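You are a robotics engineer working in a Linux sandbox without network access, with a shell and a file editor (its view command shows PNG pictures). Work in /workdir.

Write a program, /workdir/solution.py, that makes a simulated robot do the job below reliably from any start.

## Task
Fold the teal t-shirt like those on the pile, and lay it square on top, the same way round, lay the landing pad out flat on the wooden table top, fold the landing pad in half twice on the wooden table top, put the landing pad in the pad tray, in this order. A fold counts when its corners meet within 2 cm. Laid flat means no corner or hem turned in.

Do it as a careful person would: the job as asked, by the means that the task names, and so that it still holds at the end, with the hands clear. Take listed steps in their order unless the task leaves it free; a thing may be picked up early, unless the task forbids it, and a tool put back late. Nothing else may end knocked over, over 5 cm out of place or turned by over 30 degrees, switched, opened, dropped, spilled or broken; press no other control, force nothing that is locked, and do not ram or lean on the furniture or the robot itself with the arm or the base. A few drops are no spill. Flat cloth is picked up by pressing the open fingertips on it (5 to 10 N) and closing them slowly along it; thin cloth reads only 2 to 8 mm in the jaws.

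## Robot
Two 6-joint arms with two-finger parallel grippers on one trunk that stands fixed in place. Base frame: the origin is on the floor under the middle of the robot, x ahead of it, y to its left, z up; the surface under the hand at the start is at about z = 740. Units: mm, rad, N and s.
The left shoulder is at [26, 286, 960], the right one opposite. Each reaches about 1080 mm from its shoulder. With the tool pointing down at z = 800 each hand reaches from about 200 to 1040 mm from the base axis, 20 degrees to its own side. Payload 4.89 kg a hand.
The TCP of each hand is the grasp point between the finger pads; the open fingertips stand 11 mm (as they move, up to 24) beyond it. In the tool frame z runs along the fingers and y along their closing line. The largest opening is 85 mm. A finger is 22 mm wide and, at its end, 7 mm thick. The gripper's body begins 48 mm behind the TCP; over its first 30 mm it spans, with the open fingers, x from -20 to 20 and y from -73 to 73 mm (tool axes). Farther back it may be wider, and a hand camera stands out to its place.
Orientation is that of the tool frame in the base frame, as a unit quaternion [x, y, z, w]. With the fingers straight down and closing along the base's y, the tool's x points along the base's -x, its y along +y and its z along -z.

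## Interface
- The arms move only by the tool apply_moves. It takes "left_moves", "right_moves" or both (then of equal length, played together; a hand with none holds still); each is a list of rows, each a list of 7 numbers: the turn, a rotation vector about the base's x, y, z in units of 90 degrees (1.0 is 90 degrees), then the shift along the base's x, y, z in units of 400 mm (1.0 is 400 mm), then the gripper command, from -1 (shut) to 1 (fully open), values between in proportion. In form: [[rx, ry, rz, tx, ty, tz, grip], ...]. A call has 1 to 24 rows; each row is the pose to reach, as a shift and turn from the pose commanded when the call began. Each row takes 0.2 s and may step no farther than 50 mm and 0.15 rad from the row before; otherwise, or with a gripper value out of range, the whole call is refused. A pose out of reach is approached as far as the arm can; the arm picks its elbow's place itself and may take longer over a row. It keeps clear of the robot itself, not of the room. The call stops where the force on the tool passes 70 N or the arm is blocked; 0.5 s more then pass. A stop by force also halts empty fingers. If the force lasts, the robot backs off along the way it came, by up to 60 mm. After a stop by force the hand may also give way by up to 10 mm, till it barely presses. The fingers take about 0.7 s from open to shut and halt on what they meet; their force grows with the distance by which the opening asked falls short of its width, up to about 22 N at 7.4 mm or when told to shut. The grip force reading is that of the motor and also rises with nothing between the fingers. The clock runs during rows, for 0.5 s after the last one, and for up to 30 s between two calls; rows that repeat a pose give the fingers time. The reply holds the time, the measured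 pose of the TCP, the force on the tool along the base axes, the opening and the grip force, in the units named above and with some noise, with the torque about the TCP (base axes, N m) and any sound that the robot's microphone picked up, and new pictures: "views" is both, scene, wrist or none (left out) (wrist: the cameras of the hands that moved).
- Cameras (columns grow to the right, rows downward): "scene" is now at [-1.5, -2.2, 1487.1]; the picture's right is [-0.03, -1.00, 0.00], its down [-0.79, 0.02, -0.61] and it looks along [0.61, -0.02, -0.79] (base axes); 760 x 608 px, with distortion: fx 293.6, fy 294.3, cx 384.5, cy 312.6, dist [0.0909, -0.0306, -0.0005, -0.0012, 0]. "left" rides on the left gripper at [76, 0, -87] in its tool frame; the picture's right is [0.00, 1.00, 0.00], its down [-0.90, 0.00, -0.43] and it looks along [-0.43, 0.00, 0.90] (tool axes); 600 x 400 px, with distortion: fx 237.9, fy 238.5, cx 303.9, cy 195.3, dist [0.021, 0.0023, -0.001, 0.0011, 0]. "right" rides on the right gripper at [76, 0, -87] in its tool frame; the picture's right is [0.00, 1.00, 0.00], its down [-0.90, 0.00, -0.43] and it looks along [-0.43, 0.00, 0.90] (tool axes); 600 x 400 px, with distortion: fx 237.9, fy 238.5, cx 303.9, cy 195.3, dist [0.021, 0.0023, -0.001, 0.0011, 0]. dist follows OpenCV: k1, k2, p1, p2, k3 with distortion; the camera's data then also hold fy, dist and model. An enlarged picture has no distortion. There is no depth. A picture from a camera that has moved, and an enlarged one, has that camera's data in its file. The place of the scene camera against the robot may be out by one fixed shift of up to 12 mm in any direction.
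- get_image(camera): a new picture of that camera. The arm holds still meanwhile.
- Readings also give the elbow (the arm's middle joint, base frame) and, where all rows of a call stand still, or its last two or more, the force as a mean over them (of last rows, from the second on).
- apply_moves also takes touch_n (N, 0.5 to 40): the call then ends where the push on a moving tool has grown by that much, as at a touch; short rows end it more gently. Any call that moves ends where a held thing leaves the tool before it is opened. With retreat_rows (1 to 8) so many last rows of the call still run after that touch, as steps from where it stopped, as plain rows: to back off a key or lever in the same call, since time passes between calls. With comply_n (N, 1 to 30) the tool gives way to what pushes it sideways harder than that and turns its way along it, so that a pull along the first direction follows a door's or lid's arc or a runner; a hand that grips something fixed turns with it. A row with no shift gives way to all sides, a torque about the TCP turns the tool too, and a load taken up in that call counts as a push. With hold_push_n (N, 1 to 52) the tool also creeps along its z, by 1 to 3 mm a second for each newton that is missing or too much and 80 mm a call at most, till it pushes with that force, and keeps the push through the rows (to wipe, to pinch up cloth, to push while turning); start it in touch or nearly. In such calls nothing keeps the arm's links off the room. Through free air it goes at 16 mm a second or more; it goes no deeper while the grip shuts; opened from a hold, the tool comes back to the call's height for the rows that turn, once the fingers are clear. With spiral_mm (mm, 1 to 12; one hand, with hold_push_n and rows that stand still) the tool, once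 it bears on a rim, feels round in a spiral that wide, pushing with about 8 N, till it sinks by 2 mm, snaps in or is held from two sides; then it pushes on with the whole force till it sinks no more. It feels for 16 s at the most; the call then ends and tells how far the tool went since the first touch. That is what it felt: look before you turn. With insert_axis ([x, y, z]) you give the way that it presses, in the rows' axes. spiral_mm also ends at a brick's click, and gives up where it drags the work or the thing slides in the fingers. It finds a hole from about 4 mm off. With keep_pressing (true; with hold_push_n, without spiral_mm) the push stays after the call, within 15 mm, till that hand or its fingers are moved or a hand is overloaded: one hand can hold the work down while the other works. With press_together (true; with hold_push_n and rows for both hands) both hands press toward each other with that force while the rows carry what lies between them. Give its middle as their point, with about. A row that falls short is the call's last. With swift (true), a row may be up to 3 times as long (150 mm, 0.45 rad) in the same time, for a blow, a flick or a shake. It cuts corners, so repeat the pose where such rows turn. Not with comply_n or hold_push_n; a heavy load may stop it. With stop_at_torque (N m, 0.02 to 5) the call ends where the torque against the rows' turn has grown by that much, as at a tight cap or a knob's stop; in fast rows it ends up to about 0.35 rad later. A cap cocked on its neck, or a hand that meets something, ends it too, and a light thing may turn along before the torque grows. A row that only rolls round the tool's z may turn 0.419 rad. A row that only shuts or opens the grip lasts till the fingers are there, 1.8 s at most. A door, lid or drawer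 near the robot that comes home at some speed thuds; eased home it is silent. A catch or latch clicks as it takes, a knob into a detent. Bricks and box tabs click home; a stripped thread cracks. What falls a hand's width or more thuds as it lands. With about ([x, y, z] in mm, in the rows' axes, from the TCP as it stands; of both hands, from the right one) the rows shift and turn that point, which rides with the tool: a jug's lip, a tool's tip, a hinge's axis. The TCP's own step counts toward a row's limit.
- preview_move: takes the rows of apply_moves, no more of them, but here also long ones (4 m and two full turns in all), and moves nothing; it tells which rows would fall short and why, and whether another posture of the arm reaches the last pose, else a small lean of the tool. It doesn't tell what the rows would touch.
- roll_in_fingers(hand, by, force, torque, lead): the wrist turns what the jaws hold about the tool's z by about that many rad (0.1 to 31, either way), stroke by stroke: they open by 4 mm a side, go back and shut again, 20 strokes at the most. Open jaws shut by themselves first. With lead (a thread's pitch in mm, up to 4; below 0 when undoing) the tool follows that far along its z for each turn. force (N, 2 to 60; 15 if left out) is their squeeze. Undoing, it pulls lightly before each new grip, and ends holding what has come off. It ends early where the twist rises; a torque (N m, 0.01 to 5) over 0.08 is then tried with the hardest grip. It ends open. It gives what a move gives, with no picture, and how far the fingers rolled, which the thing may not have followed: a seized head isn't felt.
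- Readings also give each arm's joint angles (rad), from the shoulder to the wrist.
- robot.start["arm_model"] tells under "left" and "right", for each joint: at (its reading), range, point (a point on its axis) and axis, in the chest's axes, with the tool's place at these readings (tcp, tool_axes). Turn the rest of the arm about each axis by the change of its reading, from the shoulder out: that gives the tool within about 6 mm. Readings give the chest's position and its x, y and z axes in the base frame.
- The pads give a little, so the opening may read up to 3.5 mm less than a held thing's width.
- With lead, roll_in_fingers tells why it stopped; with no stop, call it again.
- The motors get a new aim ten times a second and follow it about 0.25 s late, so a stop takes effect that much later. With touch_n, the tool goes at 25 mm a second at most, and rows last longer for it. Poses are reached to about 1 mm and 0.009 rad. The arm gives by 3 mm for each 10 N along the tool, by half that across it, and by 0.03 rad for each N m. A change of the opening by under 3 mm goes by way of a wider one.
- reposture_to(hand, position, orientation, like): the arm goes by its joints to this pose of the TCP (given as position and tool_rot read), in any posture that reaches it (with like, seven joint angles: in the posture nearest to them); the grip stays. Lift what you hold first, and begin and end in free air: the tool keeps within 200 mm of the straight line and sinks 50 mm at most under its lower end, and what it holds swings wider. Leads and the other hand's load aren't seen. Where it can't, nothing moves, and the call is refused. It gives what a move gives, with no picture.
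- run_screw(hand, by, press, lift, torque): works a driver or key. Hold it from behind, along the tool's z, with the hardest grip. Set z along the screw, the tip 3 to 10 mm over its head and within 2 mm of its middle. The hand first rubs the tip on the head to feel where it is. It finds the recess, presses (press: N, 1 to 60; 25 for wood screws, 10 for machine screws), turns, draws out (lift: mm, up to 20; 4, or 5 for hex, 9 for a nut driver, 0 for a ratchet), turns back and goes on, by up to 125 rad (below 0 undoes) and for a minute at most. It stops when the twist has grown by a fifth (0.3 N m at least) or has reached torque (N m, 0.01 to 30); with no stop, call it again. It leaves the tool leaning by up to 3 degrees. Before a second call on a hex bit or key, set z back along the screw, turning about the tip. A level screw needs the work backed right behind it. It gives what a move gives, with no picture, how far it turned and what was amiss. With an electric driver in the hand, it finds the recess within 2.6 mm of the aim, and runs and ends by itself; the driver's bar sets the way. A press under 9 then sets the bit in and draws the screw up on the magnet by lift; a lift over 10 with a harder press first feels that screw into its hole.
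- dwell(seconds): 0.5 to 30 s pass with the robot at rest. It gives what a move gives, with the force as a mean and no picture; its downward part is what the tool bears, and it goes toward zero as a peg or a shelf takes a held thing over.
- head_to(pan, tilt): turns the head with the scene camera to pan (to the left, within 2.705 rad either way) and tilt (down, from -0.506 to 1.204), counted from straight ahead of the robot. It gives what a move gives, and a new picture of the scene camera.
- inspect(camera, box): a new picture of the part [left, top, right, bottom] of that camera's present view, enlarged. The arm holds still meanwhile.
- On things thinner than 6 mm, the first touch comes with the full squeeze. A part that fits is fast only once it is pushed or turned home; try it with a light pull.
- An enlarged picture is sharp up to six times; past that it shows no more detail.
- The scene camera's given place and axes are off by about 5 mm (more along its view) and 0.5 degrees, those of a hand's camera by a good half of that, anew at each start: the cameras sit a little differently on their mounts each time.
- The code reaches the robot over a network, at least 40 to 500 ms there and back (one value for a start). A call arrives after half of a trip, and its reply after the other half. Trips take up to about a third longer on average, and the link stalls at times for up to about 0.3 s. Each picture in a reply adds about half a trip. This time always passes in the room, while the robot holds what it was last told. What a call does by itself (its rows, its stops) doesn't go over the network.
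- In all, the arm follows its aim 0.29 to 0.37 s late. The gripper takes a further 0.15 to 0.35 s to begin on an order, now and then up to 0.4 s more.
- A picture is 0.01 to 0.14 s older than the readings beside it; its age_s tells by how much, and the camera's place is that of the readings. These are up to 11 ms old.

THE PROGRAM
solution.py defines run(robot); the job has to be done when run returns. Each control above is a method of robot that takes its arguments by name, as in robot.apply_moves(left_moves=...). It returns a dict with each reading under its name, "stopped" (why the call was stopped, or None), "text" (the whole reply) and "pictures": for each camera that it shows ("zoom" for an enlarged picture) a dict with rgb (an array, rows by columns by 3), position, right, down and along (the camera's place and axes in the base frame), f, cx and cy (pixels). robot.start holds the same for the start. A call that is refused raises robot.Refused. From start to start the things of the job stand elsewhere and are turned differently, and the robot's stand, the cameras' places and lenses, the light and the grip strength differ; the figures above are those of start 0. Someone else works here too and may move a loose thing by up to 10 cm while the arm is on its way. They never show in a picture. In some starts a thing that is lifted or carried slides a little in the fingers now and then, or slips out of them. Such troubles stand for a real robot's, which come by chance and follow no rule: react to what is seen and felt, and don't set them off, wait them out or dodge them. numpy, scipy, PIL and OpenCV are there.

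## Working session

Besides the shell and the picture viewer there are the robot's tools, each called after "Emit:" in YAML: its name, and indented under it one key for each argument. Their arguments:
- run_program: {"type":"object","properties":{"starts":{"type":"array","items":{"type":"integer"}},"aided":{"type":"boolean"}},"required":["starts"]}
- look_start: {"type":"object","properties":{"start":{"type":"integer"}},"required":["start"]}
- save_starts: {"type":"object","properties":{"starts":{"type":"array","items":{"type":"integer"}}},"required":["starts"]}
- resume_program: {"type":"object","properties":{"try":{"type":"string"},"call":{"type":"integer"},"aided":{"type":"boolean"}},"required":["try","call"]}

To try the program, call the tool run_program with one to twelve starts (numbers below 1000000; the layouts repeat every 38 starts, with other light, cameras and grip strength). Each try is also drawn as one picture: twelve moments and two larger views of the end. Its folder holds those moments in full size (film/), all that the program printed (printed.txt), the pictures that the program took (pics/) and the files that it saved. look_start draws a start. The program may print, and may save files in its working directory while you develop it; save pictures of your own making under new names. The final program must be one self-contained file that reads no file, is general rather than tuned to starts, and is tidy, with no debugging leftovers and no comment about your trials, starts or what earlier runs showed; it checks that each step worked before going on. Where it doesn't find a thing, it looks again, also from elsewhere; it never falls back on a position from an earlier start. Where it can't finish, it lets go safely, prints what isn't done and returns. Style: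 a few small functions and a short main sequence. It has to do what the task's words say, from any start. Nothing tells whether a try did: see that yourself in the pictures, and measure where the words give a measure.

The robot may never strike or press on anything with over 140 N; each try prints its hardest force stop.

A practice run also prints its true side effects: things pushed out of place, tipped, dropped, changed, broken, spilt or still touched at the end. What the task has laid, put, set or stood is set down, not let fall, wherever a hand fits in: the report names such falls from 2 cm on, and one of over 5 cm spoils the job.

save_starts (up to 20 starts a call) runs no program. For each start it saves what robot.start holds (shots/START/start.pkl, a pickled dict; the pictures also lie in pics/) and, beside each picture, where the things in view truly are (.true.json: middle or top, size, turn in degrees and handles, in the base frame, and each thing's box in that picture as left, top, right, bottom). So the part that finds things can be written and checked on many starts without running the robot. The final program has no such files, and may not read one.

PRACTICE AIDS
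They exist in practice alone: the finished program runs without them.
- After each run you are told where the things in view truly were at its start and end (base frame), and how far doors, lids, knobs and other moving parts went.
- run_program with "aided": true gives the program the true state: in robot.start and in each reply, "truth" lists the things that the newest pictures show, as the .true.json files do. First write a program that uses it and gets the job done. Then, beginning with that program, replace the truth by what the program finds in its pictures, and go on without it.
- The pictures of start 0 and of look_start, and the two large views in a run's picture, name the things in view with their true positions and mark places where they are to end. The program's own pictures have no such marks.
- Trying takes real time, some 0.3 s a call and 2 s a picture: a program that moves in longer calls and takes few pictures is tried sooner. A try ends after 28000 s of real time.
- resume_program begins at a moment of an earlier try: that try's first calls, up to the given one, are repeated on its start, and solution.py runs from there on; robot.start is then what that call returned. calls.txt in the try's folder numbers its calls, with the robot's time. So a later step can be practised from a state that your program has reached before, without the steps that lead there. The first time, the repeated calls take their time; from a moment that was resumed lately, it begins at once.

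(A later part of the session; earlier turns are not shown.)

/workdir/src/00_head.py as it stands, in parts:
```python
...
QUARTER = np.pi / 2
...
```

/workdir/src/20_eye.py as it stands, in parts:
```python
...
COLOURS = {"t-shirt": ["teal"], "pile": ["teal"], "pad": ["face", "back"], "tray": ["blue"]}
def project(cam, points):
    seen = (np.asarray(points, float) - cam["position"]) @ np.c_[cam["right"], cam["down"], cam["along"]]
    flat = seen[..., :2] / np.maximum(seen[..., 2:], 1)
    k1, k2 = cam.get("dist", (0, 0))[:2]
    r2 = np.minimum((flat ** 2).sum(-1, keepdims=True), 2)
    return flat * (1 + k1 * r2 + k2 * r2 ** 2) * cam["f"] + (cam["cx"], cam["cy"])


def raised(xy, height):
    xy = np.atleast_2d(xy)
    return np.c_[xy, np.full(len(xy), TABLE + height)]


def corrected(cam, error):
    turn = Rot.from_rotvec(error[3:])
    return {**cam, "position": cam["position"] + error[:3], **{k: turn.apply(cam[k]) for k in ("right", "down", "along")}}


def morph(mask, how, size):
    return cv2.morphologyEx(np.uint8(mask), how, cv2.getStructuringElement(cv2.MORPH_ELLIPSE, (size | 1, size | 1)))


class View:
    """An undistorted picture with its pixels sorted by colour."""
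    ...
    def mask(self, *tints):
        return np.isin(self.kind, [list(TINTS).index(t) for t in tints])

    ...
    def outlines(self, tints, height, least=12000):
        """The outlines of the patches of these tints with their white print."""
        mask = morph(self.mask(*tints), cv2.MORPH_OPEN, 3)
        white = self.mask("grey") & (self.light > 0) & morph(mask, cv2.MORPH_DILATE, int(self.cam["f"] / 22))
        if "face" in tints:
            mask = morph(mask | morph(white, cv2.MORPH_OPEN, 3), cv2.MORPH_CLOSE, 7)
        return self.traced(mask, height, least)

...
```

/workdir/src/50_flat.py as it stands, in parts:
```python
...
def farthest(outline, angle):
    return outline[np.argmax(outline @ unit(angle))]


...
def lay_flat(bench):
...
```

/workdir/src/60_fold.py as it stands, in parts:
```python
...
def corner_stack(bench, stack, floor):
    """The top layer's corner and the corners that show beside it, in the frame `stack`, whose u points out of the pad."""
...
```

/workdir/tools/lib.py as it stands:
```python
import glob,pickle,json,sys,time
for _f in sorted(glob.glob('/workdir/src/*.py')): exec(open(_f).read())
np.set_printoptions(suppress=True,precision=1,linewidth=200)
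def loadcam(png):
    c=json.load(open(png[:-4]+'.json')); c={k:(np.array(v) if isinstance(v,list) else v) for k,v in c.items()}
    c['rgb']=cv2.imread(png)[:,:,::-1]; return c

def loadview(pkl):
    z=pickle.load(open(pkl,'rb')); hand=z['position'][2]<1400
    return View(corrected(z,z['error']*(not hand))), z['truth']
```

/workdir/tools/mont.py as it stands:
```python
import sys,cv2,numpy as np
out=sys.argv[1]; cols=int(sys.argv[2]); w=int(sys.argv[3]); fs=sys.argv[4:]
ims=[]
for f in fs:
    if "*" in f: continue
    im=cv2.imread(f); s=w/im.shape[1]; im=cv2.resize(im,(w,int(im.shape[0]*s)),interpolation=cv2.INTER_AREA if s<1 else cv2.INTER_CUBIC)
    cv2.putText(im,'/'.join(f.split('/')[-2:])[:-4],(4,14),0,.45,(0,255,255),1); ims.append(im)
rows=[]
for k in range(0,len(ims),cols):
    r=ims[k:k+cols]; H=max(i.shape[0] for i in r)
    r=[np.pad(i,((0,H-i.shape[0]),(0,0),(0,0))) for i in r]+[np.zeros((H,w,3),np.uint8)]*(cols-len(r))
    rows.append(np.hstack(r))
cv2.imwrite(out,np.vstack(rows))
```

```bash
cd /workdir && ls runs/030_start87/pics | head -40; cat runs/030_start87/log.txt | head -60 | cut -c1-200
```

```text
000_left.json
000_left.png
000_right.json
000_right.png
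000_scene.json
000_scene.png
001_scene.json
001_scene.png
003_zoom.json
003_zoom.png
004_zoom.json
004_zoom.png
006_zoom.json
006_zoom.png
007_zoom.json
007_zoom.png
010_zoom.json
010_zoom.png
011_zoom.json
011_zoom.png
014_zoom.json
014_zoom.png
015_zoom.json
015_zoom.png
016_zoom.json
016_zoom.png
017_zoom.json
017_zoom.png
018_zoom.json
018_zoom.png
019_zoom.json
019_zoom.png
020_zoom.json
020_zoom.png
022_zoom.json
022_zoom.png
024_zoom.json
024_zoom.png
025_zoom.json
025_zoom.png
    TRUE teal [[[375,-83,742],[375,-416,742],[721,-502,743],[721,2,743]],[809,-250,742],748,1]
    TRUE land [[[396,233,754],[393,23,741],[609,27,741],[607,218,741]],None,798,0.35]
BEGIN survey #0
       #2 t=3 w=4 l [731,202,854] F[0,1,0] o0.0 g27 r [729,-405,854] F[0,0,0] o0.2 g24
       #5 t=6 w=8 l [478,134,850] F[-1,0,0] o0.0 g26 r [530,-336,848] F[1,0,-1] o0.2 g25
       #8 t=8 w=13 l [491,-83,852] F[0,1,-1] o0.0 g26 r [750,-245,853] F[0,0,1] o0.2 g26
       #11 t=14 w=21 l [559,582,1061] F[0,0,0] o0.0 g26 r [558,-678,1064] F[0,0,-1] o0.2 g25
       #19 t=17 w=30 l [560,581,1061] F[1,-1,1] o0.0 g27 r [566,-651,1053] F[0,0,1] o85.1 g0
STEP survey t=17 [541,-657] 0.03 size [206,176]  pile [4,2] ok
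       #21 t=19 w=33 l [560,580,1065] F[0,0,0] o0.0 g27 r [561,-681,1064] F[-1,1,1] o0.1 g25
       #24 t=23 w=41 l [560,580,1065] F[0,1,0] o0.0 g26 r [599,-251,765] F[0,0,0] o47.7 g0
   hold #25 t=26 w=62 l [560,580,1065] F[0,0,0] o0.0 g26 r [600,-251,766] F[2,2,7] o6.7 g20
    TRUE teal [[[390,-86,742],[389,-415,742],[704,-490,743],[702,-11,743]],[809,-249,742],756,0.97]
       #26 t=31 w=114 l [560,580,1065] F[-1,0,0] o0.0 g26 r [538,-853,1059] F[0,0,0] o59.9 g0
    TRUE teal [[[478,-858,741],[482,-919,742],[545,-969,741],[524,-870,741]],[614,-935,744],868,0.18]
BEGIN lay_flat #26
BEGIN hang_out #26
       #27 t=34 w=120 l [560,579,1064] F[1,0,1] o0.0 g26 r [560,-679,1066] F[0,0,1] o0.1 g26
       #30 t=40 w=126 l [475,217,830] F[-1,0,1] o48.2 g0 r [608,51,834] F[0,0,1] o48.0 g0
       #32 t=41 w=130 l [476,217,765] F[0,0,4] o48.4 g1 r [606,52,763] F[-1,-1,4] o48.0 g0
    TRUE land [[[391,235,754],[393,23,741],[595,25,741],[608,220,741]],None,798,0.36]
   hold #33 t=44 w=139 l [488,202,766] F[-5,3,23] o1.1 g2 r [594,68,766] F[-1,-1,11] o5.7 g5
    TRUE land [[[446,259,741],[393,23,741],[572,36,741],[613,222,741]],None,800,0.34]
       #34 t=46 w=143 l [487,202,766] F[0,-1,8] o0.7 g1 r [594,68,766] F[-2,0,10] o5.7 g6
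    TRUE land [[[449,261,741],[393,23,741],[572,36,741],[613,222,741]],None,799,0.35]
STEP hang_out t=46 [541,-657] 0.03 size [206,176] sides [169,244,179,190] diag [256,297] turn -0.2 top 59 open 0.35 FAIL a pinch missed the cloth
hang_out: a pinch missed the cloth
       #35 t=47 w=147 l [487,202,766] F[1,0,7] o0.7 g1 r [594,68,766] F[-1,0,12] o5.7 g6
       #36 t=49 w=153 l [488,203,766] F[0,0,1] o49.8 g0 r [594,68,766] F[-1,0,0] o50.5 g0
    TRUE land [[[428,265,751],[393,23,741],[586,22,741],[613,223,741]],None,799,0.34]
       #37 t=50 w=156 l [487,203,804] F[1,0,0] o49.8 g0 r [593,67,801] F[0,0,0] o50.5 g0
    TRUE land [[[428,270,741],[393,23,741],[596,18,741],[613,223,741]],None,799,0.36]
BEGIN hang_out #37
       #38 t=56 w=161 l [559,581,1064] F[0,0,1] o0.0 g24 r [560,-680,1064] F[0,0,0] o0.1 g27
       #41 t=62 w=166 l [580,189,831] F[0,-1,0] o48.1 g0 r [426,50,830] F[-1,0,0] o48.1 g0
       #43 t=63 w=170 l [577,189,764] F[0,0,0] o48.1 g0 r [423,53,764] F[1,0,0] o48.1 g0
    TRUE land [[[428,270,741],[389,20,741],[596,18,741],[613,226,741]],None,800,0.36]
   hold #44 t=67 w=180 l [563,175,766] F[-1,-2,13] o8.5 g30 r [438,66,766] F[2,0,9] o3.7 g10
    TRUE land [[[428,271,742],[421,49,741],[597,18,741],[586,199,741]],None,800,0.33]
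       #45 t=68 w=185 l [563,175,766] F[0,-2,9] o8.3 g29 r [438,66,766] F[-1,2,7] o3.7 g10
       #46 t=70 w=191 l [563,176,820] F[0,0,0] o2.5 g11 r [440,64,821] F[0,1,0] o3.3 g8
    TRUE land [[[427,272,742],[433,55,774],[597,17,741],[588,196,780]],None,818,0.33]
       #47 t=71 w=195 l [567,182,824] F[0,0,0] o2.5 g11 r [433,61,825] F[0,0,1] o3.3 g8
    TRUE land [[[427,272,742],[427,52,778],[597,17,741],[592,202,784]],None,822,0.34]
       #48 t=72 w=198 l [573,184,824] F[0,0,0] o2.5 g11 r [430,56,823] F[0,0,0] o3.3 g8
    TRUE land [[[427,272,742],[424,48,777],[597,17,741],[597,204,783]],None,821,0.36]
       #49 t=74 w=203 l [576,190,824] F[-1,1,0] o2.5 g11 r [426,52,824] F[0,1,0] o3.3 g9
    TRUE land [[[427,272,742],[420,43,778],[597,17,741],[601,210,784]],None,822,0.37]
       #50 t=75 w=207 l [581,192,824] F[0,0,-1] o2.5 g11 r [422,47,824] F[0,0,1] o3.3 g8
    TRUE land [[[427,272,742],[415,38,778],[597,17,741],[605,212,784]],None,822,0.38]
       #51 t=77 w=212 l [585,198,823] F[0,-1,-1] o2.5 g12 r [418,44,824] F[0,0,0] o3.3 g8
    TRUE land [[[427,272,742],[411,35,778],[597,17,741],[610,217,783]],None,822,0.4]
       #52 t=78 w=215 l [590,201,824] F[1,0,0] o2.5 g11 r [413,40,823] F[0,0,1] o3.3 g8
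    TRUE land [[[428,272,742],[406,31,777],[597,17,741],[615,221,784]],None,821,0.41]
       #53 t=80 w=219 l [595,205,823] F[0,0,0] o2.5 g11 r [408,35,824] F[0,0,0] o3.3 g8
    TRUE land [[[428,272,742],[401,26,778],[597,17,741],[619,225,783]],None,822,0.43]
       #54 t=81 w=222 l [598,209,824] F[0,0,-1] o2.5 g10 r [404,32,824] F[1,0,0] o3.3 g9
    TRUE land [[[428,272,742],[398,23,778],[597,17,741],[623,229,784]],None,822,0.44]
       #55 t=83 w=226 l [604,214,824] F[0,0,0] o2.5 g11 r [399,28,823] F[1,0,-1] o3.3 g8
    TRUE land [[[428,272,743],[392,20,777],[599,17,741],[629,234,784]],None,820,0.47]
```

```bash
cd /workdir && ls runs/030_start87/pics | sed -n 40,60p; for s in 81 87 90 91 99 103 104 105 108; do ls runs/030_start$s/pics/029_zoom.png; done; python3 tools/mont.py my/m.png 3 520 $(for s in 81 87 90 91 99 103 104 105 108; do ls runs/030_start$s/pics/029_zoom.png; done)
```

```text
025_zoom.png
033_zoom.json
033_zoom.png
034_zoom.json
034_zoom.png
037_zoom.json
037_zoom.png
047_zoom.json
047_zoom.png
048_zoom.json
048_zoom.png
051_zoom.json
051_zoom.png
090_zoom.json
090_zoom.png
091_zoom.json
091_zoom.png
092_zoom.json
092_zoom.png
093_zoom.json
093_zoom.pngls: cannot access 'runs/030_start81/pics/029_zoom.png': No such file or directory
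ls: cannot access 'runs/030_start87/pics/029_zoom.png': No such file or directory
ls: cannot access 'runs/030_start90/pics/029_zoom.png': No such file or directory
ls: cannot access 'runs/030_start91/pics/029_zoom.png': No such file or directory
ls: cannot access 'runs/030_start99/pics/029_zoom.png': No such file or directory
ls: cannot access 'runs/030_start103/pics/029_zoom.png': No such file or directory
ls: cannot access 'runs/030_start104/pics/029_zoom.png': No such file or directory
ls: cannot access 'runs/030_start105/pics/029_zoom.png': No such file or directory
ls: cannot access 'runs/030_start108/pics/029_zoom.png': No such file or directory
ls: cannot access 'runs/030_start81/pics/029_zoom.png': No such file or directory
ls: cannot access 'runs/030_start87/pics/029_zoom.png': No such file or directory
ls: cannot access 'runs/030_start90/pics/029_zoom.png': No such file or directory
ls: cannot access 'runs/030_start91/pics/029_zoom.png': No such file or directory
ls: cannot access 'runs/030_start99/pics/029_zoom.png': No such file or directory
ls: cannot access 'runs/030_start103/pics/029_zoom.png': No such file or directory
ls: cannot access 'runs/030_start104/pics/029_zoom.png': No such file or directory
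ls: cannot access 'runs/030_start105/pics/029_zoom.png': No such file or directory
ls: cannot access 'runs/030_start108/pics/029_zoom.png': No such file or directory
Traceback (most recent call last):
  File "/workdir/tools/mont.py", line 13, in <module>
    cv2.imwrite(out,np.vstack(rows))
                    ~~~~~~~~~^^^^^^
ValueError: need at least one array to concatenate
```

View /workdir/my/m.png

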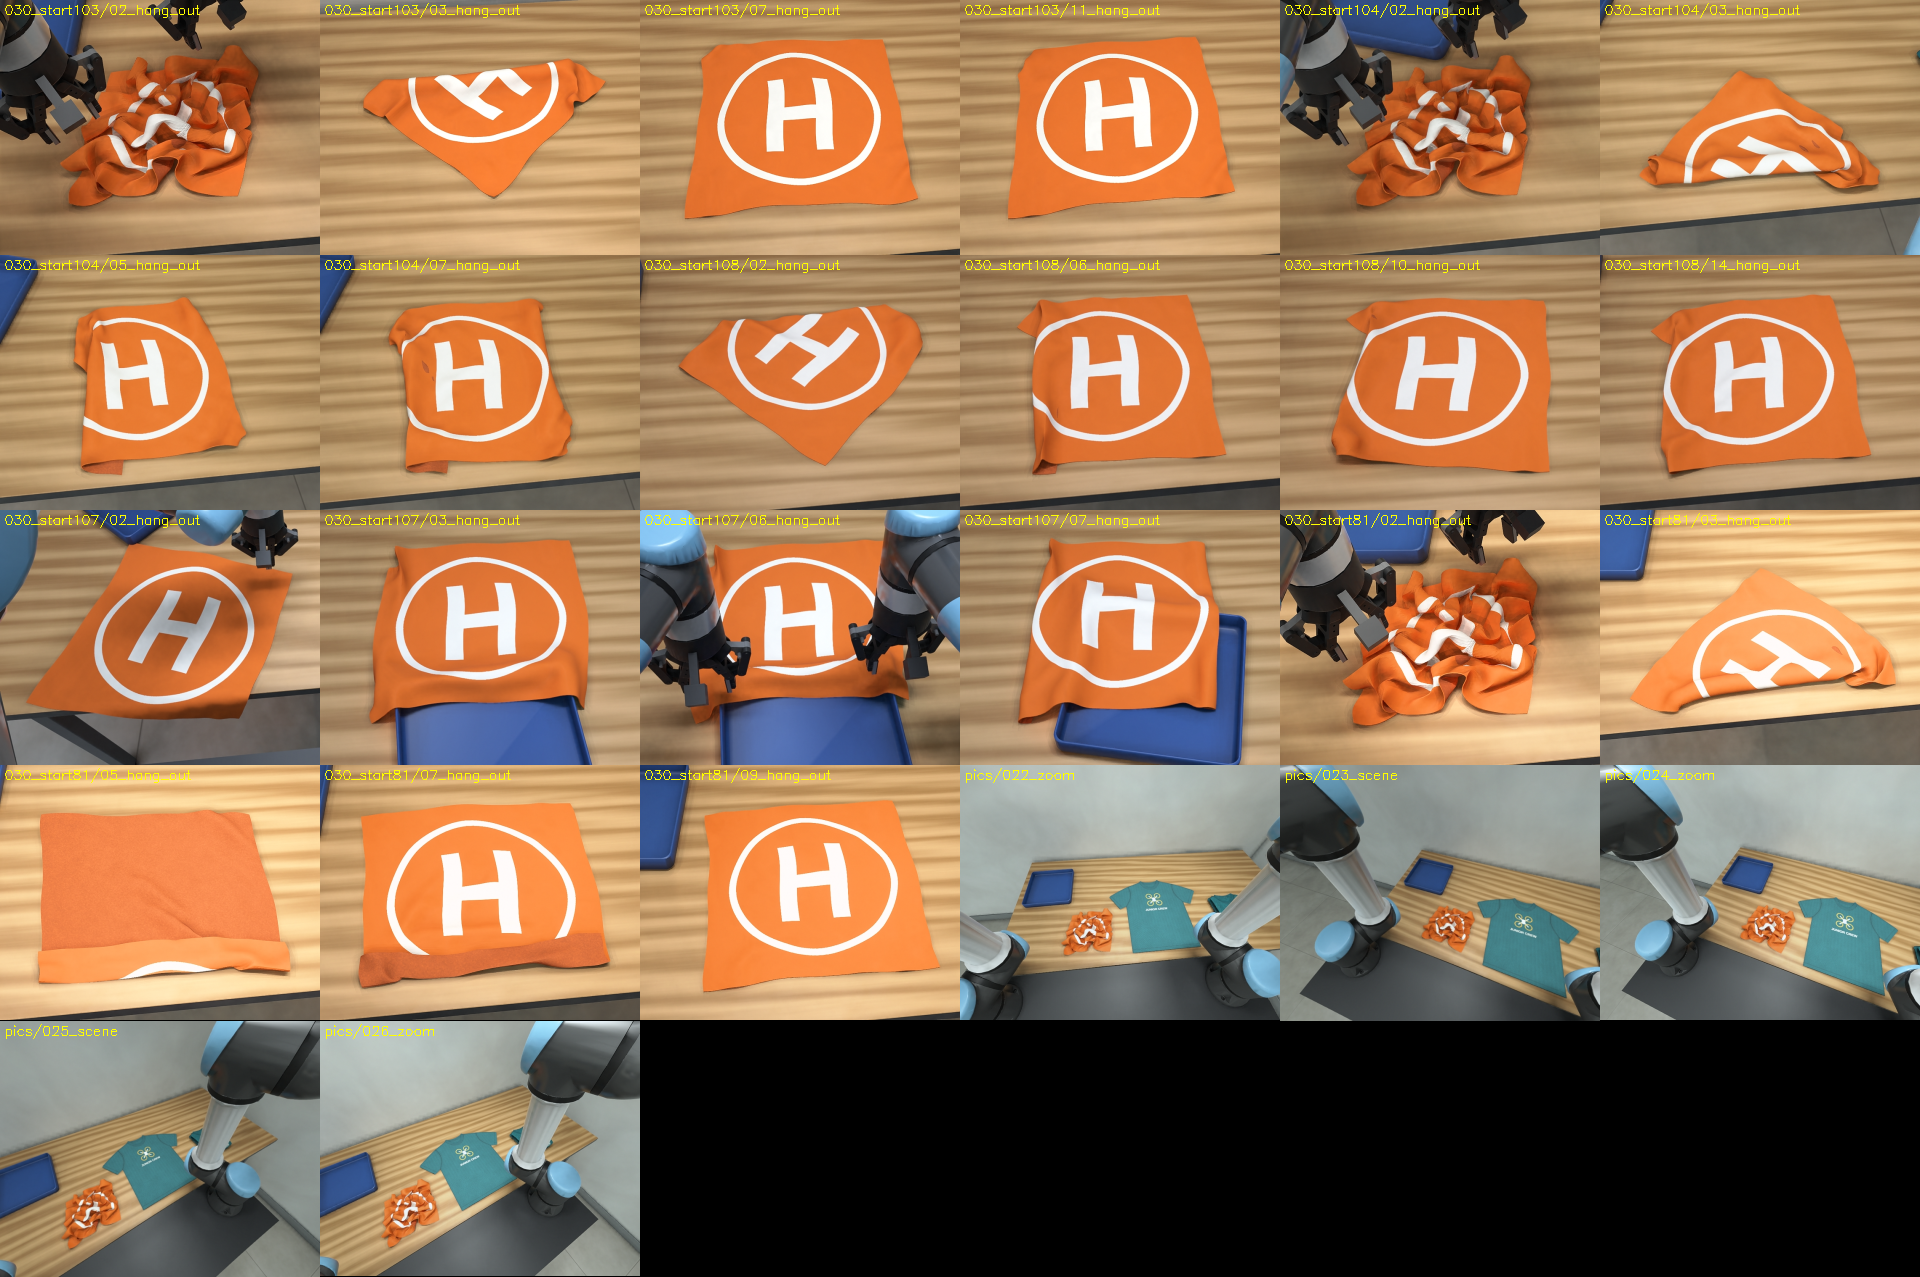

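```bash
cd /workdir && cat > /tmp/a.py <<'E'
exec(open('/workdir/tools/lib.py').read())
import re
ims=[]
for s in (81,87,90,99,104,108):
    d=f'runs/030_start{s}'
    err=pickle.load(open(d+'/01_survey.pkl','rb'))['error']
    c=[eval(l.split('land ')[1]) for l in open(d+'/log.txt') if 'TRUE land' in l][0][0]
    cam=loadcam(d+'/pics/034_zoom.png'); 
    if 'f' not in cam: print(cam.keys())
    v=View(corrected(cam,err))
    o=v.outlines(COLOURS['pad'],2)[0]
    m=o.mean(0)
    # top-down
    g=np.mgrid[170:-170:-0.625,170:-170:-0.625].reshape(2,-1).T+m
    px=project(v.cam,raised(g,2)).reshape(544,544,2).astype(np.float32)
    im=cv2.remap(np.ascontiguousarray(cam['rgb'][:,:,::-1]),px[...,0],px[...,1],cv2.INTER_LINEAR)
    P=lambda p:(int((170-(p[1]-m[1]))/.625),int((170-(p[0]-m[0]))/.625))
    for q in c: cv2.circle(im,P(q),5,(0,255,0),2)
    for k in range(4): cv2.circle(im,P(farthest(o,(k+.5)*QUARTER)),3,(255,0,0),-1)
    print(s,m,[np.round(farthest(o,a*QUARTER)-q[:2]) for a,q in zip((1.5,2.5,3.5,.5),c)])
    ims.append(im)
cv2.imwrite('my/m.png',np.vstack([np.hstack(ims[:3]),np.hstack(ims[3:])]))
E
python3 /tmp/a.py
```

```text
81 [460.  123.1] [array([ 0., -1.]), array([3., 3.]), array([25., -1.]), array([-5., -3.])]
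87 [512.5 122.2] [array([3., 3.]), array([-2., -1.]), array([31., -2.]), array([-4., -1.])]
90 [461.7 274.7] [array([4., 4.]), array([-2., -1.]), array([27.,  1.]), array([-2., -2.])]
99 [409.3 122.3] [array([ 1., -1.]), array([2., 2.]), array([26., -1.]), array([-2., -3.])]
104 [512.5 173. ] [array([5., 3.]), array([-3.,  0.]), array([31., -0.]), array([-2., -2.])]
108 [564.  224.4] [array([4., 3.]), array([-3.,  0.]), array([34.,  3.]), array([-2., -1.])]
```

View /workdir/my/m.png

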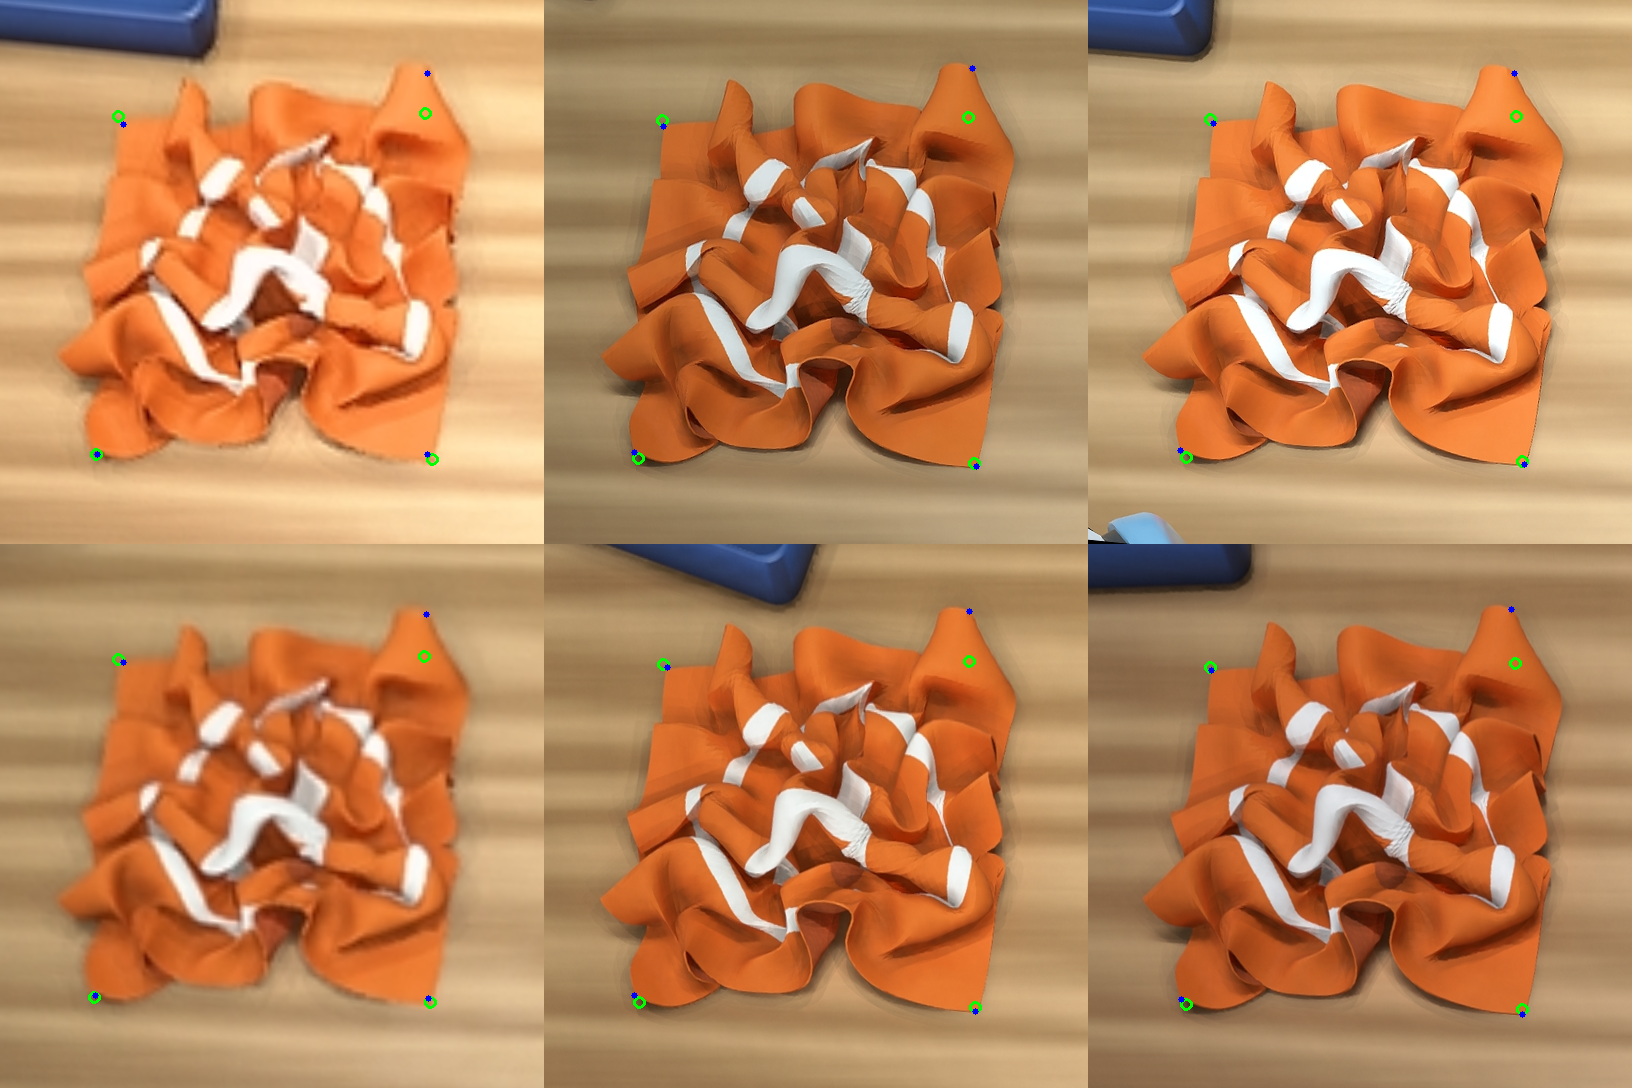

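```bash
cd /workdir && python3 tools/mont.py my/m.png 4 420 runs/030_start87/{12,13,16,17,18,19,20,21}*.png runs/030_start82/*fold_again.png runs/030_start90/*fold_again.png runs/030_start91/*fold_again.png runs/030_start105/*put_in*.png
```

```text
(no output)
```

View /workdir/my/m.png

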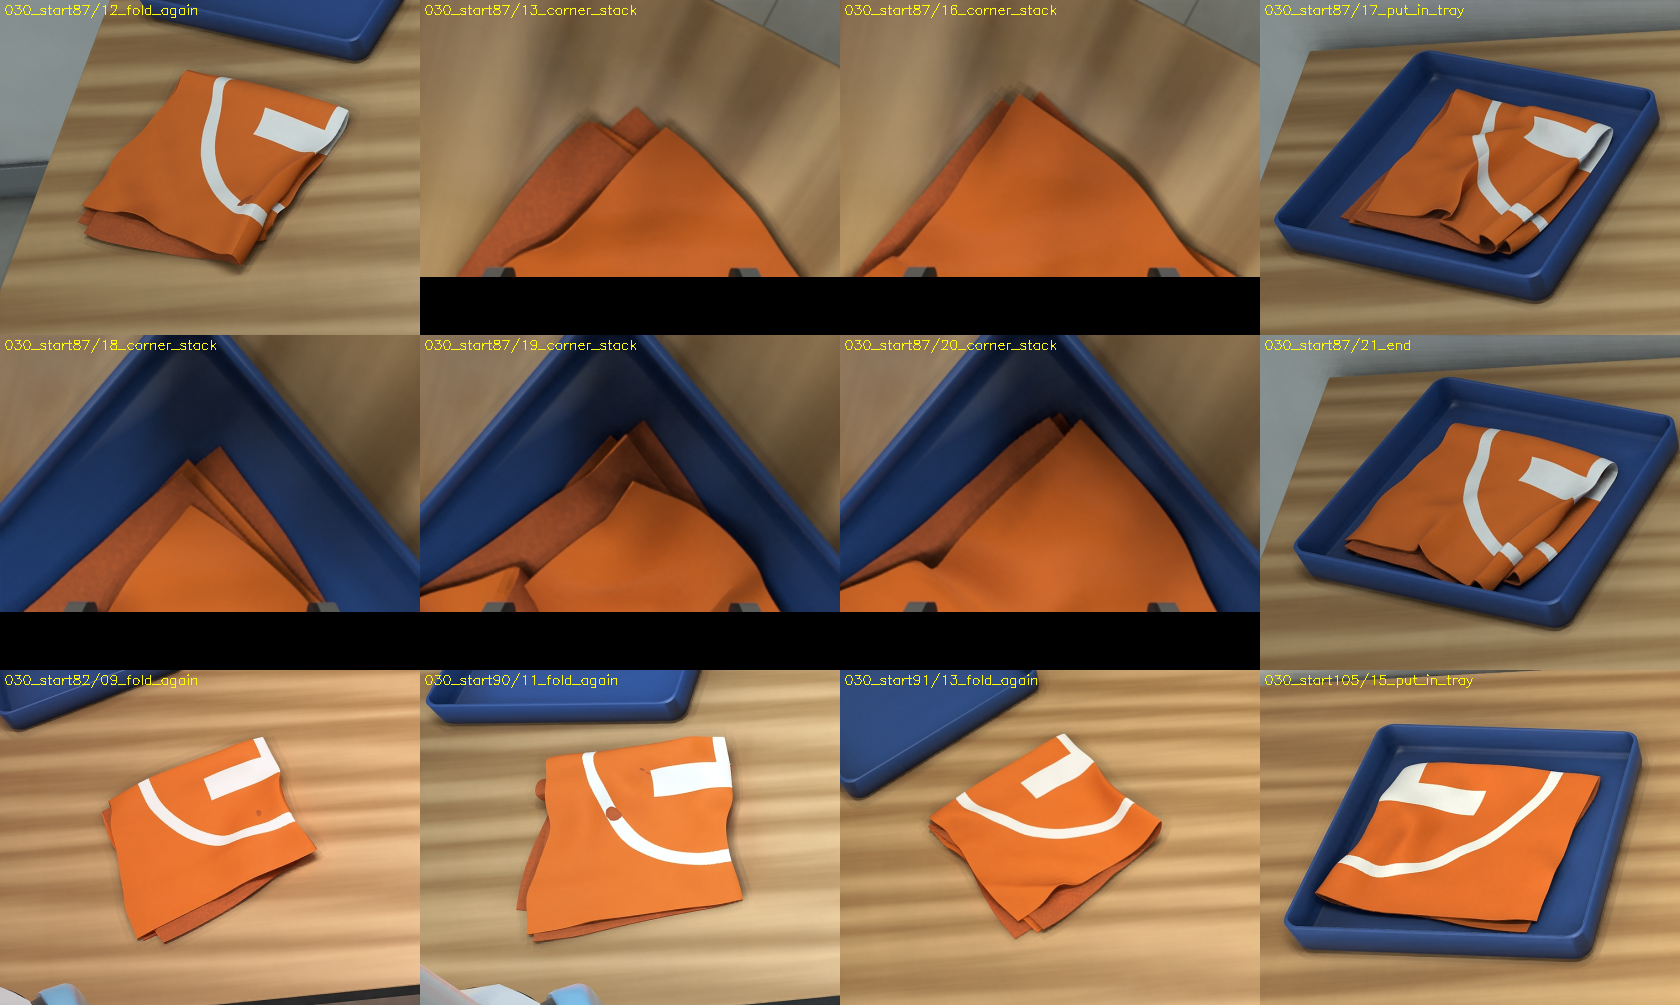

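```bash
cd /workdir && grep -n -E "TRUE land|#|STEP" runs/030_start107/log.txt | sed -n 12,48p | cut -c1-170; ls runs/030_start107/pics/*.png | sed -n 18,32p; python3 tools/mont.py my/m.png 4 420 $(ls runs/030_start107/pics/*.png | sed -n 21,28p)
```

```text
14:       #26 t=37 w=127 l [560,580,1063] F[0,0,0] o0.0 g17 r [490,-797,1062] F[0,0,0] o60.4 g0
16:BEGIN lay_flat #26
17:BEGIN hang_out #26
18:       #27 t=40 w=135 l [560,580,1064] F[0,0,0] o0.0 g16 r [560,-682,1063] F[0,0,0] o0.0 g15
19:       #30 t=45 w=142 l [516,39,830] F[0,0,0] o0.0 g17 r [560,-682,1063] F[0,0,0] o0.0 g16
20:       #32 t=46 w=146 l [520,41,767] F[0,0,0] o0.0 g17 r [560,-682,1063] F[0,0,-1] o0.0 g16
21:   hold #33 t=50 w=154 l [575,-76,765] F[-2,3,7] o0.0 g17 r [560,-682,1063] F[0,0,0] o0.0 g16
22:    TRUE land [[[330,351,741],[253,-14,709],[599,-119,741],[667,258,745]],None,763,0.98]
23:       #34 t=52 w=157 l [575,-77,812] F[0,0,-1] o0.0 g17 r [560,-682,1063] F[0,0,-1] o0.0 g16
24:STEP hang_out t=52 [491,-607] 0.03 size [204,176] sides [349,373,360,382] diag [540,495] turn -0.3 top 23 open 0.98 FAIL the pad's corners were not free
26:BEGIN hang_out #34
27:       #35 t=56 w=160 l [562,578,1065] F[-1,0,0] o0.0 g17 r [559,-680,1063] F[-1,1,0] o0.0 g15
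28:       #38 t=61 w=166 l [641,220,830] F[0,0,0] o48.2 g0 r [589,-74,832] F[0,0,1] o48.6 g0
29:       #40 t=63 w=168 l [642,221,764] F[-1,0,5] o48.7 g1 r [588,-78,763] F[-2,0,5] o48.6 g0
30:    TRUE land [[[330,351,741],[254,-15,708],[600,-115,741],[668,261,748]],None,763,0.99]
31:   hold #41 t=66 w=174 l [639,202,766] F[0,2,8] o3.0 g6 r [592,-58,766] F[1,-1,11] o5.0 g5
32:    TRUE land [[[330,351,741],[254,-20,711],[609,-74,740],[661,218,750]],None,760,0.94]
33:       #42 t=67 w=177 l [639,202,766] F[1,3,7] o3.0 g5 r [592,-58,766] F[2,1,7] o4.6 g4
34:       #43 t=69 w=185 l [637,199,822] F[0,-1,-1] o3.0 g4 r [593,-58,822] F[0,0,0] o2.4 g21
35:    TRUE land [[[332,345,741],[251,-29,730],[610,-75,786],[655,203,776]],None,816,0.93]
36:       #44 t=71 w=189 l [640,205,824] F[-1,-2,-2] o3.0 g4 r [590,-62,824] F[1,1,0] o2.4 g21
37:    TRUE land [[[335,343,741],[252,-30,730],[607,-80,789],[658,209,778]],None,818,0.92]
38:       #45 t=73 w=196 l [641,208,824] F[-2,-12,-1] o3.1 g21 r [590,-65,825] F[2,11,0] o2.7 g21
39:    TRUE land [[[337,342,741],[252,-30,730],[607,-81,789],[656,212,775]],None,819,0.92]
40:       #46 t=79 w=210 l [342,107,1225] F[1,-4,-4] o3.1 g21 r [338,-165,1222] F[-1,4,0] o2.2 g21
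41:    TRUE land [[[278,165,881],[296,-205,884],[358,-179,1187],[358,107,1175]],None,1217,0.24]
42:       #47 t=80 w=214 l [340,104,1223] F[0,0,-2] o2.5 g20 r [340,-165,1225] F[0,1,0] o2.2 g21
43:    TRUE land [[[294,159,877],[331,-207,886],[361,-178,1189],[354,103,1172]],None,1219,0.18]
44:       #48 t=86 w=230 l [630,103,853] F[0,0,0] o2.5 g21 r [630,-163,852] F[0,0,-1] o2.2 g21
45:    TRUE land [[[306,107,741],[313,-190,750],[651,-177,816],[648,97,806]],None,845,0.8]
46:       #49 t=88 w=237 l [720,105,777] F[0,-1,1] o2.5 g21 r [721,-165,777] F[0,0,0] o2.2 g21
47:    TRUE land [[[373,134,743],[378,-180,742],[741,-178,741],[726,91,741]],None,778,0.86]
48:       #50 t=90 w=243 l [719,105,768] F[-1,0,8] o2.5 g21 r [721,-164,766] F[0,-1,2] o2.2 g21
49:    TRUE land [[[373,134,743],[378,-180,742],[741,-181,741],[724,94,741]],None,778,0.86]
50:   hold #51 t=93 w=251 l [740,131,762] F[-1,-1,6] o55.0 g2 r [742,-192,762] F[-2,1,4] o54.9 g1
51:    TRUE land [[[395,145,741],[391,-178,742],[763,-220,741],[742,93,740]],None,778,0.93]
52:       #52 t=94 w=254 l [740,131,762] F[-2,-1,7] o55.0 g2 r [742,-192,762] F[-1,1,4] o54.9 g1
runs/030_start107/pics/022_zoom.png
runs/030_start107/pics/025_zoom.png
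runs/030_start107/pics/026_zoom.png
runs/030_start107/pics/033_zoom.png
runs/030_start107/pics/034_zoom.png
runs/030_start107/pics/037_zoom.png
runs/030_start107/pics/044_zoom.png
runs/030_start107/pics/045_zoom.png
runs/030_start107/pics/047_zoom.png
runs/030_start107/pics/070_zoom.png
runs/030_start107/pics/071_zoom.png
runs/030_start107/pics/072_zoom.png
runs/030_start107/pics/073_zoom.png
runs/030_start107/pics/076_zoom.png
runs/030_start107/pics/080_zoom.png
```

View /workdir/my/m.png

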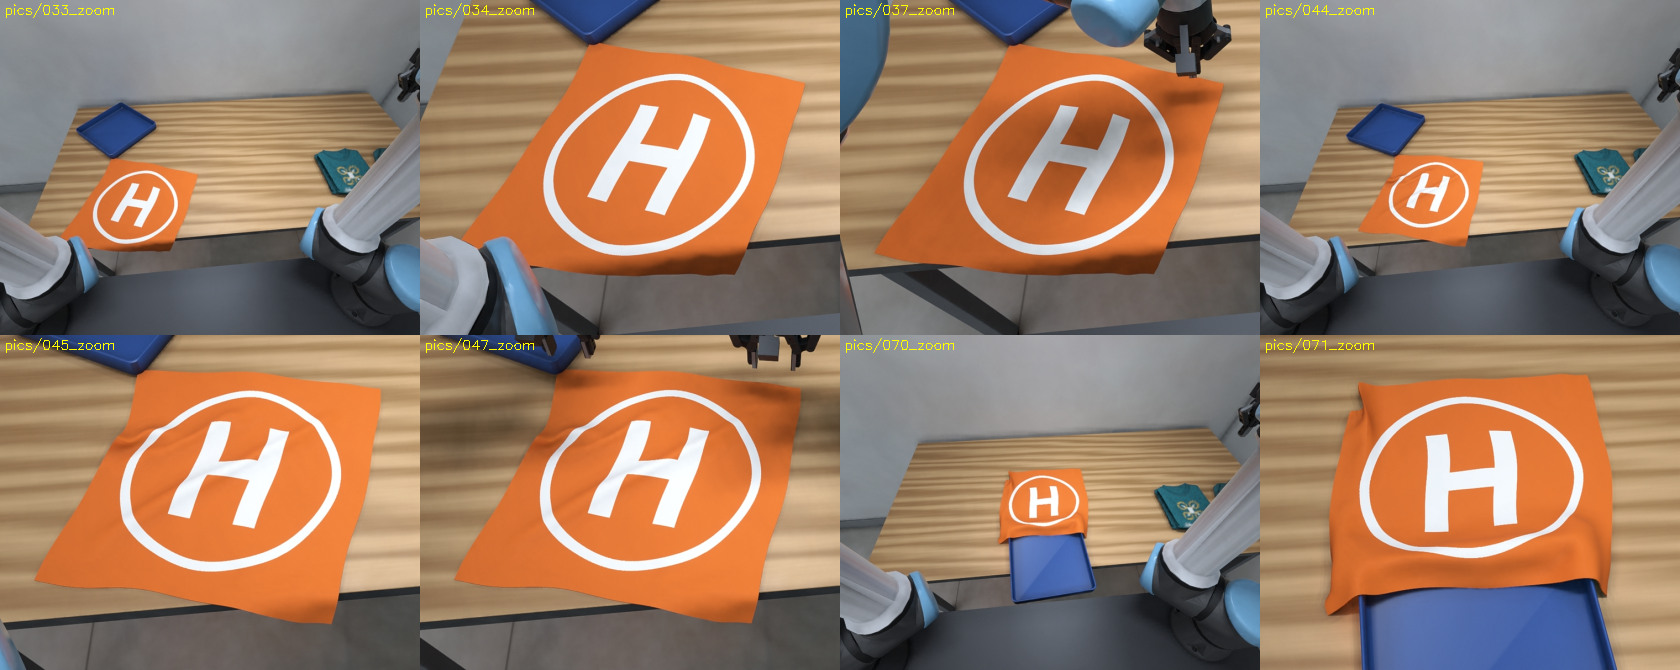

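```bash
cd /workdir && grep -B6 -A3 "robot's body" runs/030_start99/log.txt | cut -c1-200; grep -h -A1 "robot's body" runs/0[12]*/log.txt | grep '#' | cut -c1-140 | head -12; cat > /tmp/a.py <<'E'
exec(open('/workdir/tools/lib.py').read())
for f in sorted(glob.glob('runs/030*/*lay_flat.pkl'))[::3]+['runs/030_start81/05_hang_out.pkl']+sorted(glob.glob('runs/030*/*corner_stack.pkl'))[::3]:
    v,t=loadview(f)
    rgb=v.cam['rgb']; tint=v.logs[...,::2]-v.logs[...,1:2]
    s=f[5:]
    for k in ('wood','face','back'):
        m=morph(v.mask(k),cv2.MORPH_ERODE,5)>0
        if m.sum()>100: s+=' | %s %d %s %s'%(k,m.sum()//1000,np.median(rgb[m],0).astype(int),np.round(np.median(tint[m],0)*100).astype(int))
    print(s)
E
python3 /tmp/a.py
```

```text
    TRUE land [[[562,202,746],[356,-36,744],[345,-55,741],[565,195,741]],None,762,0.47]
       #154 t=340 w=679 l [455,70,767] F[1,-2,5] o5.2 g21 r [586,-50,767] F[-2,-1,5] o3.3 g21
       #155 t=342 w=688 l [453,72,779] F[2,-2,0] o5.2 g21 r [585,-50,779] F[-2,2,0] o3.3 g20
       #156 t=343 w=699 l [452,72,823] F[2,-2,0] o5.2 g21 r [586,-50,825] F[-2,1,-1] o3.3 g20
    TRUE land [[[544,189,747],[380,-1,743],[358,-37,742],[550,182,741]],None,819,0.4]
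STEP take_doubled t=343 [520,11] 0.83 size [386,195] centres top 21.9 bottom 0.7 top 79 open 0.40 ok
   ! call 157 left hand out of reach, approached as far as the arm can: row 18 (row 18: the arm would meet the robot's body; short by 12.0 mm and 0.017 rad)
       #157 t=348 w=723 l [256,355,973] F[1,0,0] o4.6 g20 r [284,186,972] F[-1,0,0] o3.3 g21
    TRUE land [[[268,378,787],[235,344,829],[248,351,778],[261,360,776]],None,969,0.09]
STEP fold_again t=348 [520,11] 0.83 size [386,195] corners [[25,2],[-23,4],[-9,-1],[7,-5]] max 63 top 229 open 0.09 FAIL an arm was held up
fold_pad: an arm was held up
   ! call 158 left hand out of reach, approached as far as the arm can: row 1 (row 1: the arm would meet the robot's body; short by 17.0 mm and 0.0 rad)
       #158 t=350 w=736 l [257,355,972] F[0,0,1] o4.6 g21 r [284,187,953] F[1,1,0] o3.3 g21
    TRUE land [[[254,388,790],[236,352,829],[234,363,781],[252,369,778]],None,968,0.1]
       #159 t=356 w=753 l [260,357,974] F[23,4,2] o45.3 g0 r [284,187,953] F[1,0,0] o50.5 g0
       #53 t=95 w=561 l [449,-139,848] F[0,1,0] o26.1 g0 r [455,-297,820] F[0,0,0] o26.2 g0
       #54 t=97 w=563 l [449,-139,869] F[0,0,0] o0.1 g24 r [455,-297,820] F[0,-1,0] o0.2 g25
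       #74 t=143 w=620 l [260,402,974] F[0,-2,0] o4.5 g37 r [305,227,974] F[1,2,0] o3.1 g37
030_start103/06_lay_flat.pkl | wood 342 [190 152 105] [ 21 -36] | face 71 [243 122  50] [ 67 -85]
030_start103/18_lay_flat.pkl | wood 272 [185 148 103] [ 21 -35] | face 137 [237 119  49] [ 67 -85]
030_start104/08_lay_flat.pkl | wood 267 [178 146 100] [ 20 -36] | face 95 [229 118  46] [ 64 -88] | back 1 [181  91  50] [ 66 -57]
030_start105/08_lay_flat.pkl | wood 247 [207 168 114] [ 21 -38] | face 152 [255 135  54] [ 62 -88]
030_start107/13_lay_flat.pkl | wood 264 [179 149 112] [ 18 -28] | face 117 [229 120  54] [ 63 -76] | back 1 [126  69  40] [ 59 -51]
030_start108/09_lay_flat.pkl | wood 277 [172 140 101] [ 20 -31] | face 110 [221 113  48] [ 66 -80] | back 0 [175  87  50] [ 68 -52]
030_start81/04_lay_flat.pkl | wood 262 [241 191 135] [ 21 -34] | face 8 [249 131  57] [ 63 -78] | back 45 [255 163  92] [ 44 -55]
030_start81/10_lay_flat.pkl | wood 223 [213 171 119] [ 22 -35] | face 120 [252 140  65] [ 58 -73] | back 13 [255 147  74] [ 54 -67]
030_start87/07_lay_flat.pkl | wood 227 [153 131  93] [ 15 -32] | face 137 [199 106  45] [ 61 -81]
030_start91/04_lay_flat.pkl | wood 330 [187 148  97] [ 22 -40] | face 64 [236 120  46] [ 66 -91]
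030_start99/06_lay_flat.pkl | wood 325 [191 159 113] [ 18 -33] | face 79 [235 126  53] [ 61 -82]
030_start81/05_hang_out.pkl | wood 219 [243 200 143] [ 19 -33] | face 0 [253 139  65] [ 60 -74] | back 197 [248 137  79] [ 58 -54]
030_start105/10_corner_stack.pkl | wood 164 [137 105  72] [ 26 -36] | face 38 [194  91  33] [ 74 -96] | back 7 [132  61  31] [ 73 -62]
030_start105/16_corner_stack.pkl | wood 73 [142 109  76] [ 25 -35] | face 47 [169  78  28] [ 75 -93]
030_start82/10_corner_stack.pkl | wood 171 [163 127  92] [ 26 -33] | face 48 [204  97  38] [ 73 -89] | back 11 [174  83  45] [ 71 -58]
030_start87/10_corner_stack.pkl | wood 156 [163 135  94] [ 19 -33] | face 48 [200 100  39] [ 67 -87] | back 8 [145  74  41] [ 64 -56]
030_start87/15_corner_stack.pkl | wood 157 [126 102  74] [ 20 -33] | face 60 [170  82  31] [ 69 -87] | back 3 [129  62  32] [ 70 -60]
030_start87/19_corner_stack.pkl | wood 64 [121  98  68] [ 20 -34] | face 46 [184  89  35] [ 70 -90] | back 21 [127  62  33] [ 68 -56]
030_start90/09_corner_stack.pkl | wood 180 [168 142 107] [ 17 -28] | face 46 [206 105  44] [ 65 -83] | back 6 [151  78  45] [ 63 -51]
030_start90/14_corner_stack.pkl | wood 167 [151 125  93] [ 19 -29] | face 45 [205 103  43] [ 67 -82] | back 14 [153  76  43] [ 67 -53]
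030_start91/10_corner_stack.pkl | wood 172 [145 115  81] [ 21 -33] | face 41 [205 101  38] [ 69 -93] | back 0 [183  90  49] [ 68 -58]
030_start99/10_corner_stack.pkl | wood 155 [153 129  93] [ 17 -30] | face 47 [212 109  43] [ 65 -88] | back 0 [184  95  54] [ 64 -54]
```

```bash
cd /workdir && for s in 103 108 104; do echo $s; awk '/BEGIN hang_out/{f=1} f&&/hold/{print; f=0}' runs/030_start$s/log.txt | cut -c1-130; done; cat tools/crop.py; python3 - <<'E'
import cv2,numpy as np
ims=[]
for f,b in (('103/07_hang_out',(130,70)),('103/11_hang_out',(130,70)),('103/15_hang_out',(130,70)),('108/10_hang_out',(130,80))):
    im=cv2.imread(f'/workdir/runs/030_start{f}.png'); ims.append(cv2.resize(im[b[1]:b[1]+140,b[0]:b[0]+160],None,fx=2.6,fy=2.6,interpolation=cv2.INTER_CUBIC))
cv2.imwrite('/workdir/my/m.png',np.hstack(ims))
E
```

```text
103
   hold #33 t=54 w=154 l [436,307,766] F[-2,-1,14] o0.1 g0 r [543,172,766] F[1,0,9] o2.1 g12
   hold #44 t=78 w=191 l [512,273,766] F[0,0,7] o7.7 g9 r [390,164,766] F[0,-2,8] o3.4 g9
   hold #101 t=186 w=416 l [557,-18,765] F[-1,1,11] o2.8 g16 r [742,-193,765] F[0,-2,10] o4.0 g7
   hold #144 t=265 w=571 l [726,86,766] F[-1,3,13] o2.8 g16 r [722,-151,766] F[1,-2,7] o2.8 g10
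   hold #187 t=346 w=728 l [394,102,766] F[1,-2,1] o2.8 g19 r [408,-153,765] F[-20,-6,70] o2.6 g14
108
   hold #33 t=45 w=135 l [540,306,766] F[-2,0,12] o3.2 g29 r [648,171,766] F[0,1,9] o1.7 g39
   hold #85 t=133 w=309 l [644,150,766] F[1,1,12] o3.0 g6 r [490,-10,766] F[-1,-1,9] o3.0 g8
   hold #128 t=205 w=453 l [752,105,766] F[-1,2,11] o3.6 g11 r [793,-127,766] F[1,-2,9] o2.6 g14
   hold #171 t=279 w=599 l [510,138,766] F[1,0,7] o2.5 g39 r [480,-56,766] F[1,-1,11] o2.8 g7
104
   hold #33 t=53 w=147 l [490,253,766] F[1,-2,7] o0.5 g2 r [595,120,766] F[-2,1,13] o2.3 g24
   hold #44 t=76 w=184 l [564,227,769] F[-1,-1,7] o2.0 g9 r [440,115,766] F[1,0,12] o3.8 g12
   hold #82 t=149 w=361 l [465,-2,767] F[0,-2,5] o3.2 g25 r [586,-116,766] F[0,-1,15] o2.9 g24
   hold #104 t=194 w=455 l [382,-34,767] F[-1,0,3] o4.6 g24 r [400,-199,766] F[0,-1,1] o2.8 g5
   hold #127 t=242 w=569 l [674,-26,766] F[-2,-2,10] o2.7 g8 r [710,-222,766] F[-3,1,11] o3.8 g4
import sys,pickle,cv2,numpy as np
sys.path.insert(0,'tools'); from vis import *
# crop.py out cols width x0 x1 y0 y1 files(pkl)
out=sys.argv[1]; cols,w,x0,x1,y0,y1=map(int,sys.argv[2:8]); ims=[]
for f in sys.argv[8:]:
    c=pickle.load(open(f,'rb')); uv=project(c,[(x,y,742) for x in(x0,x1) for y in (y0,y1)])
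    a,b=np.maximum(uv.min(0),0).astype(int),uv.max(0).astype(int)
    im=c['rgb'][a[1]:b[1],a[0]:b[0],::-1]; im=cv2.resize(im,(w,int(w*im.shape[0]/im.shape[1])),interpolation=cv2.INTER_AREA)
    cv2.putText(im,f.split('start')[-1][:-4],(4,14),0,.45,(0,255,255),1); ims.append(im)
rows=[]
for k in range(0,len(ims),cols):
    r=ims[k:k+cols]; H=max(i.shape[0] for i in r)
    rows.append(np.hstack([np.pad(i,((0,H-i.shape[0]),(0,0),(0,0))) for i in r]+[np.zeros((H,w,3),np.uint8)]*(cols-len(r))))
cv2.imwrite(out,np.vstack(rows))
```

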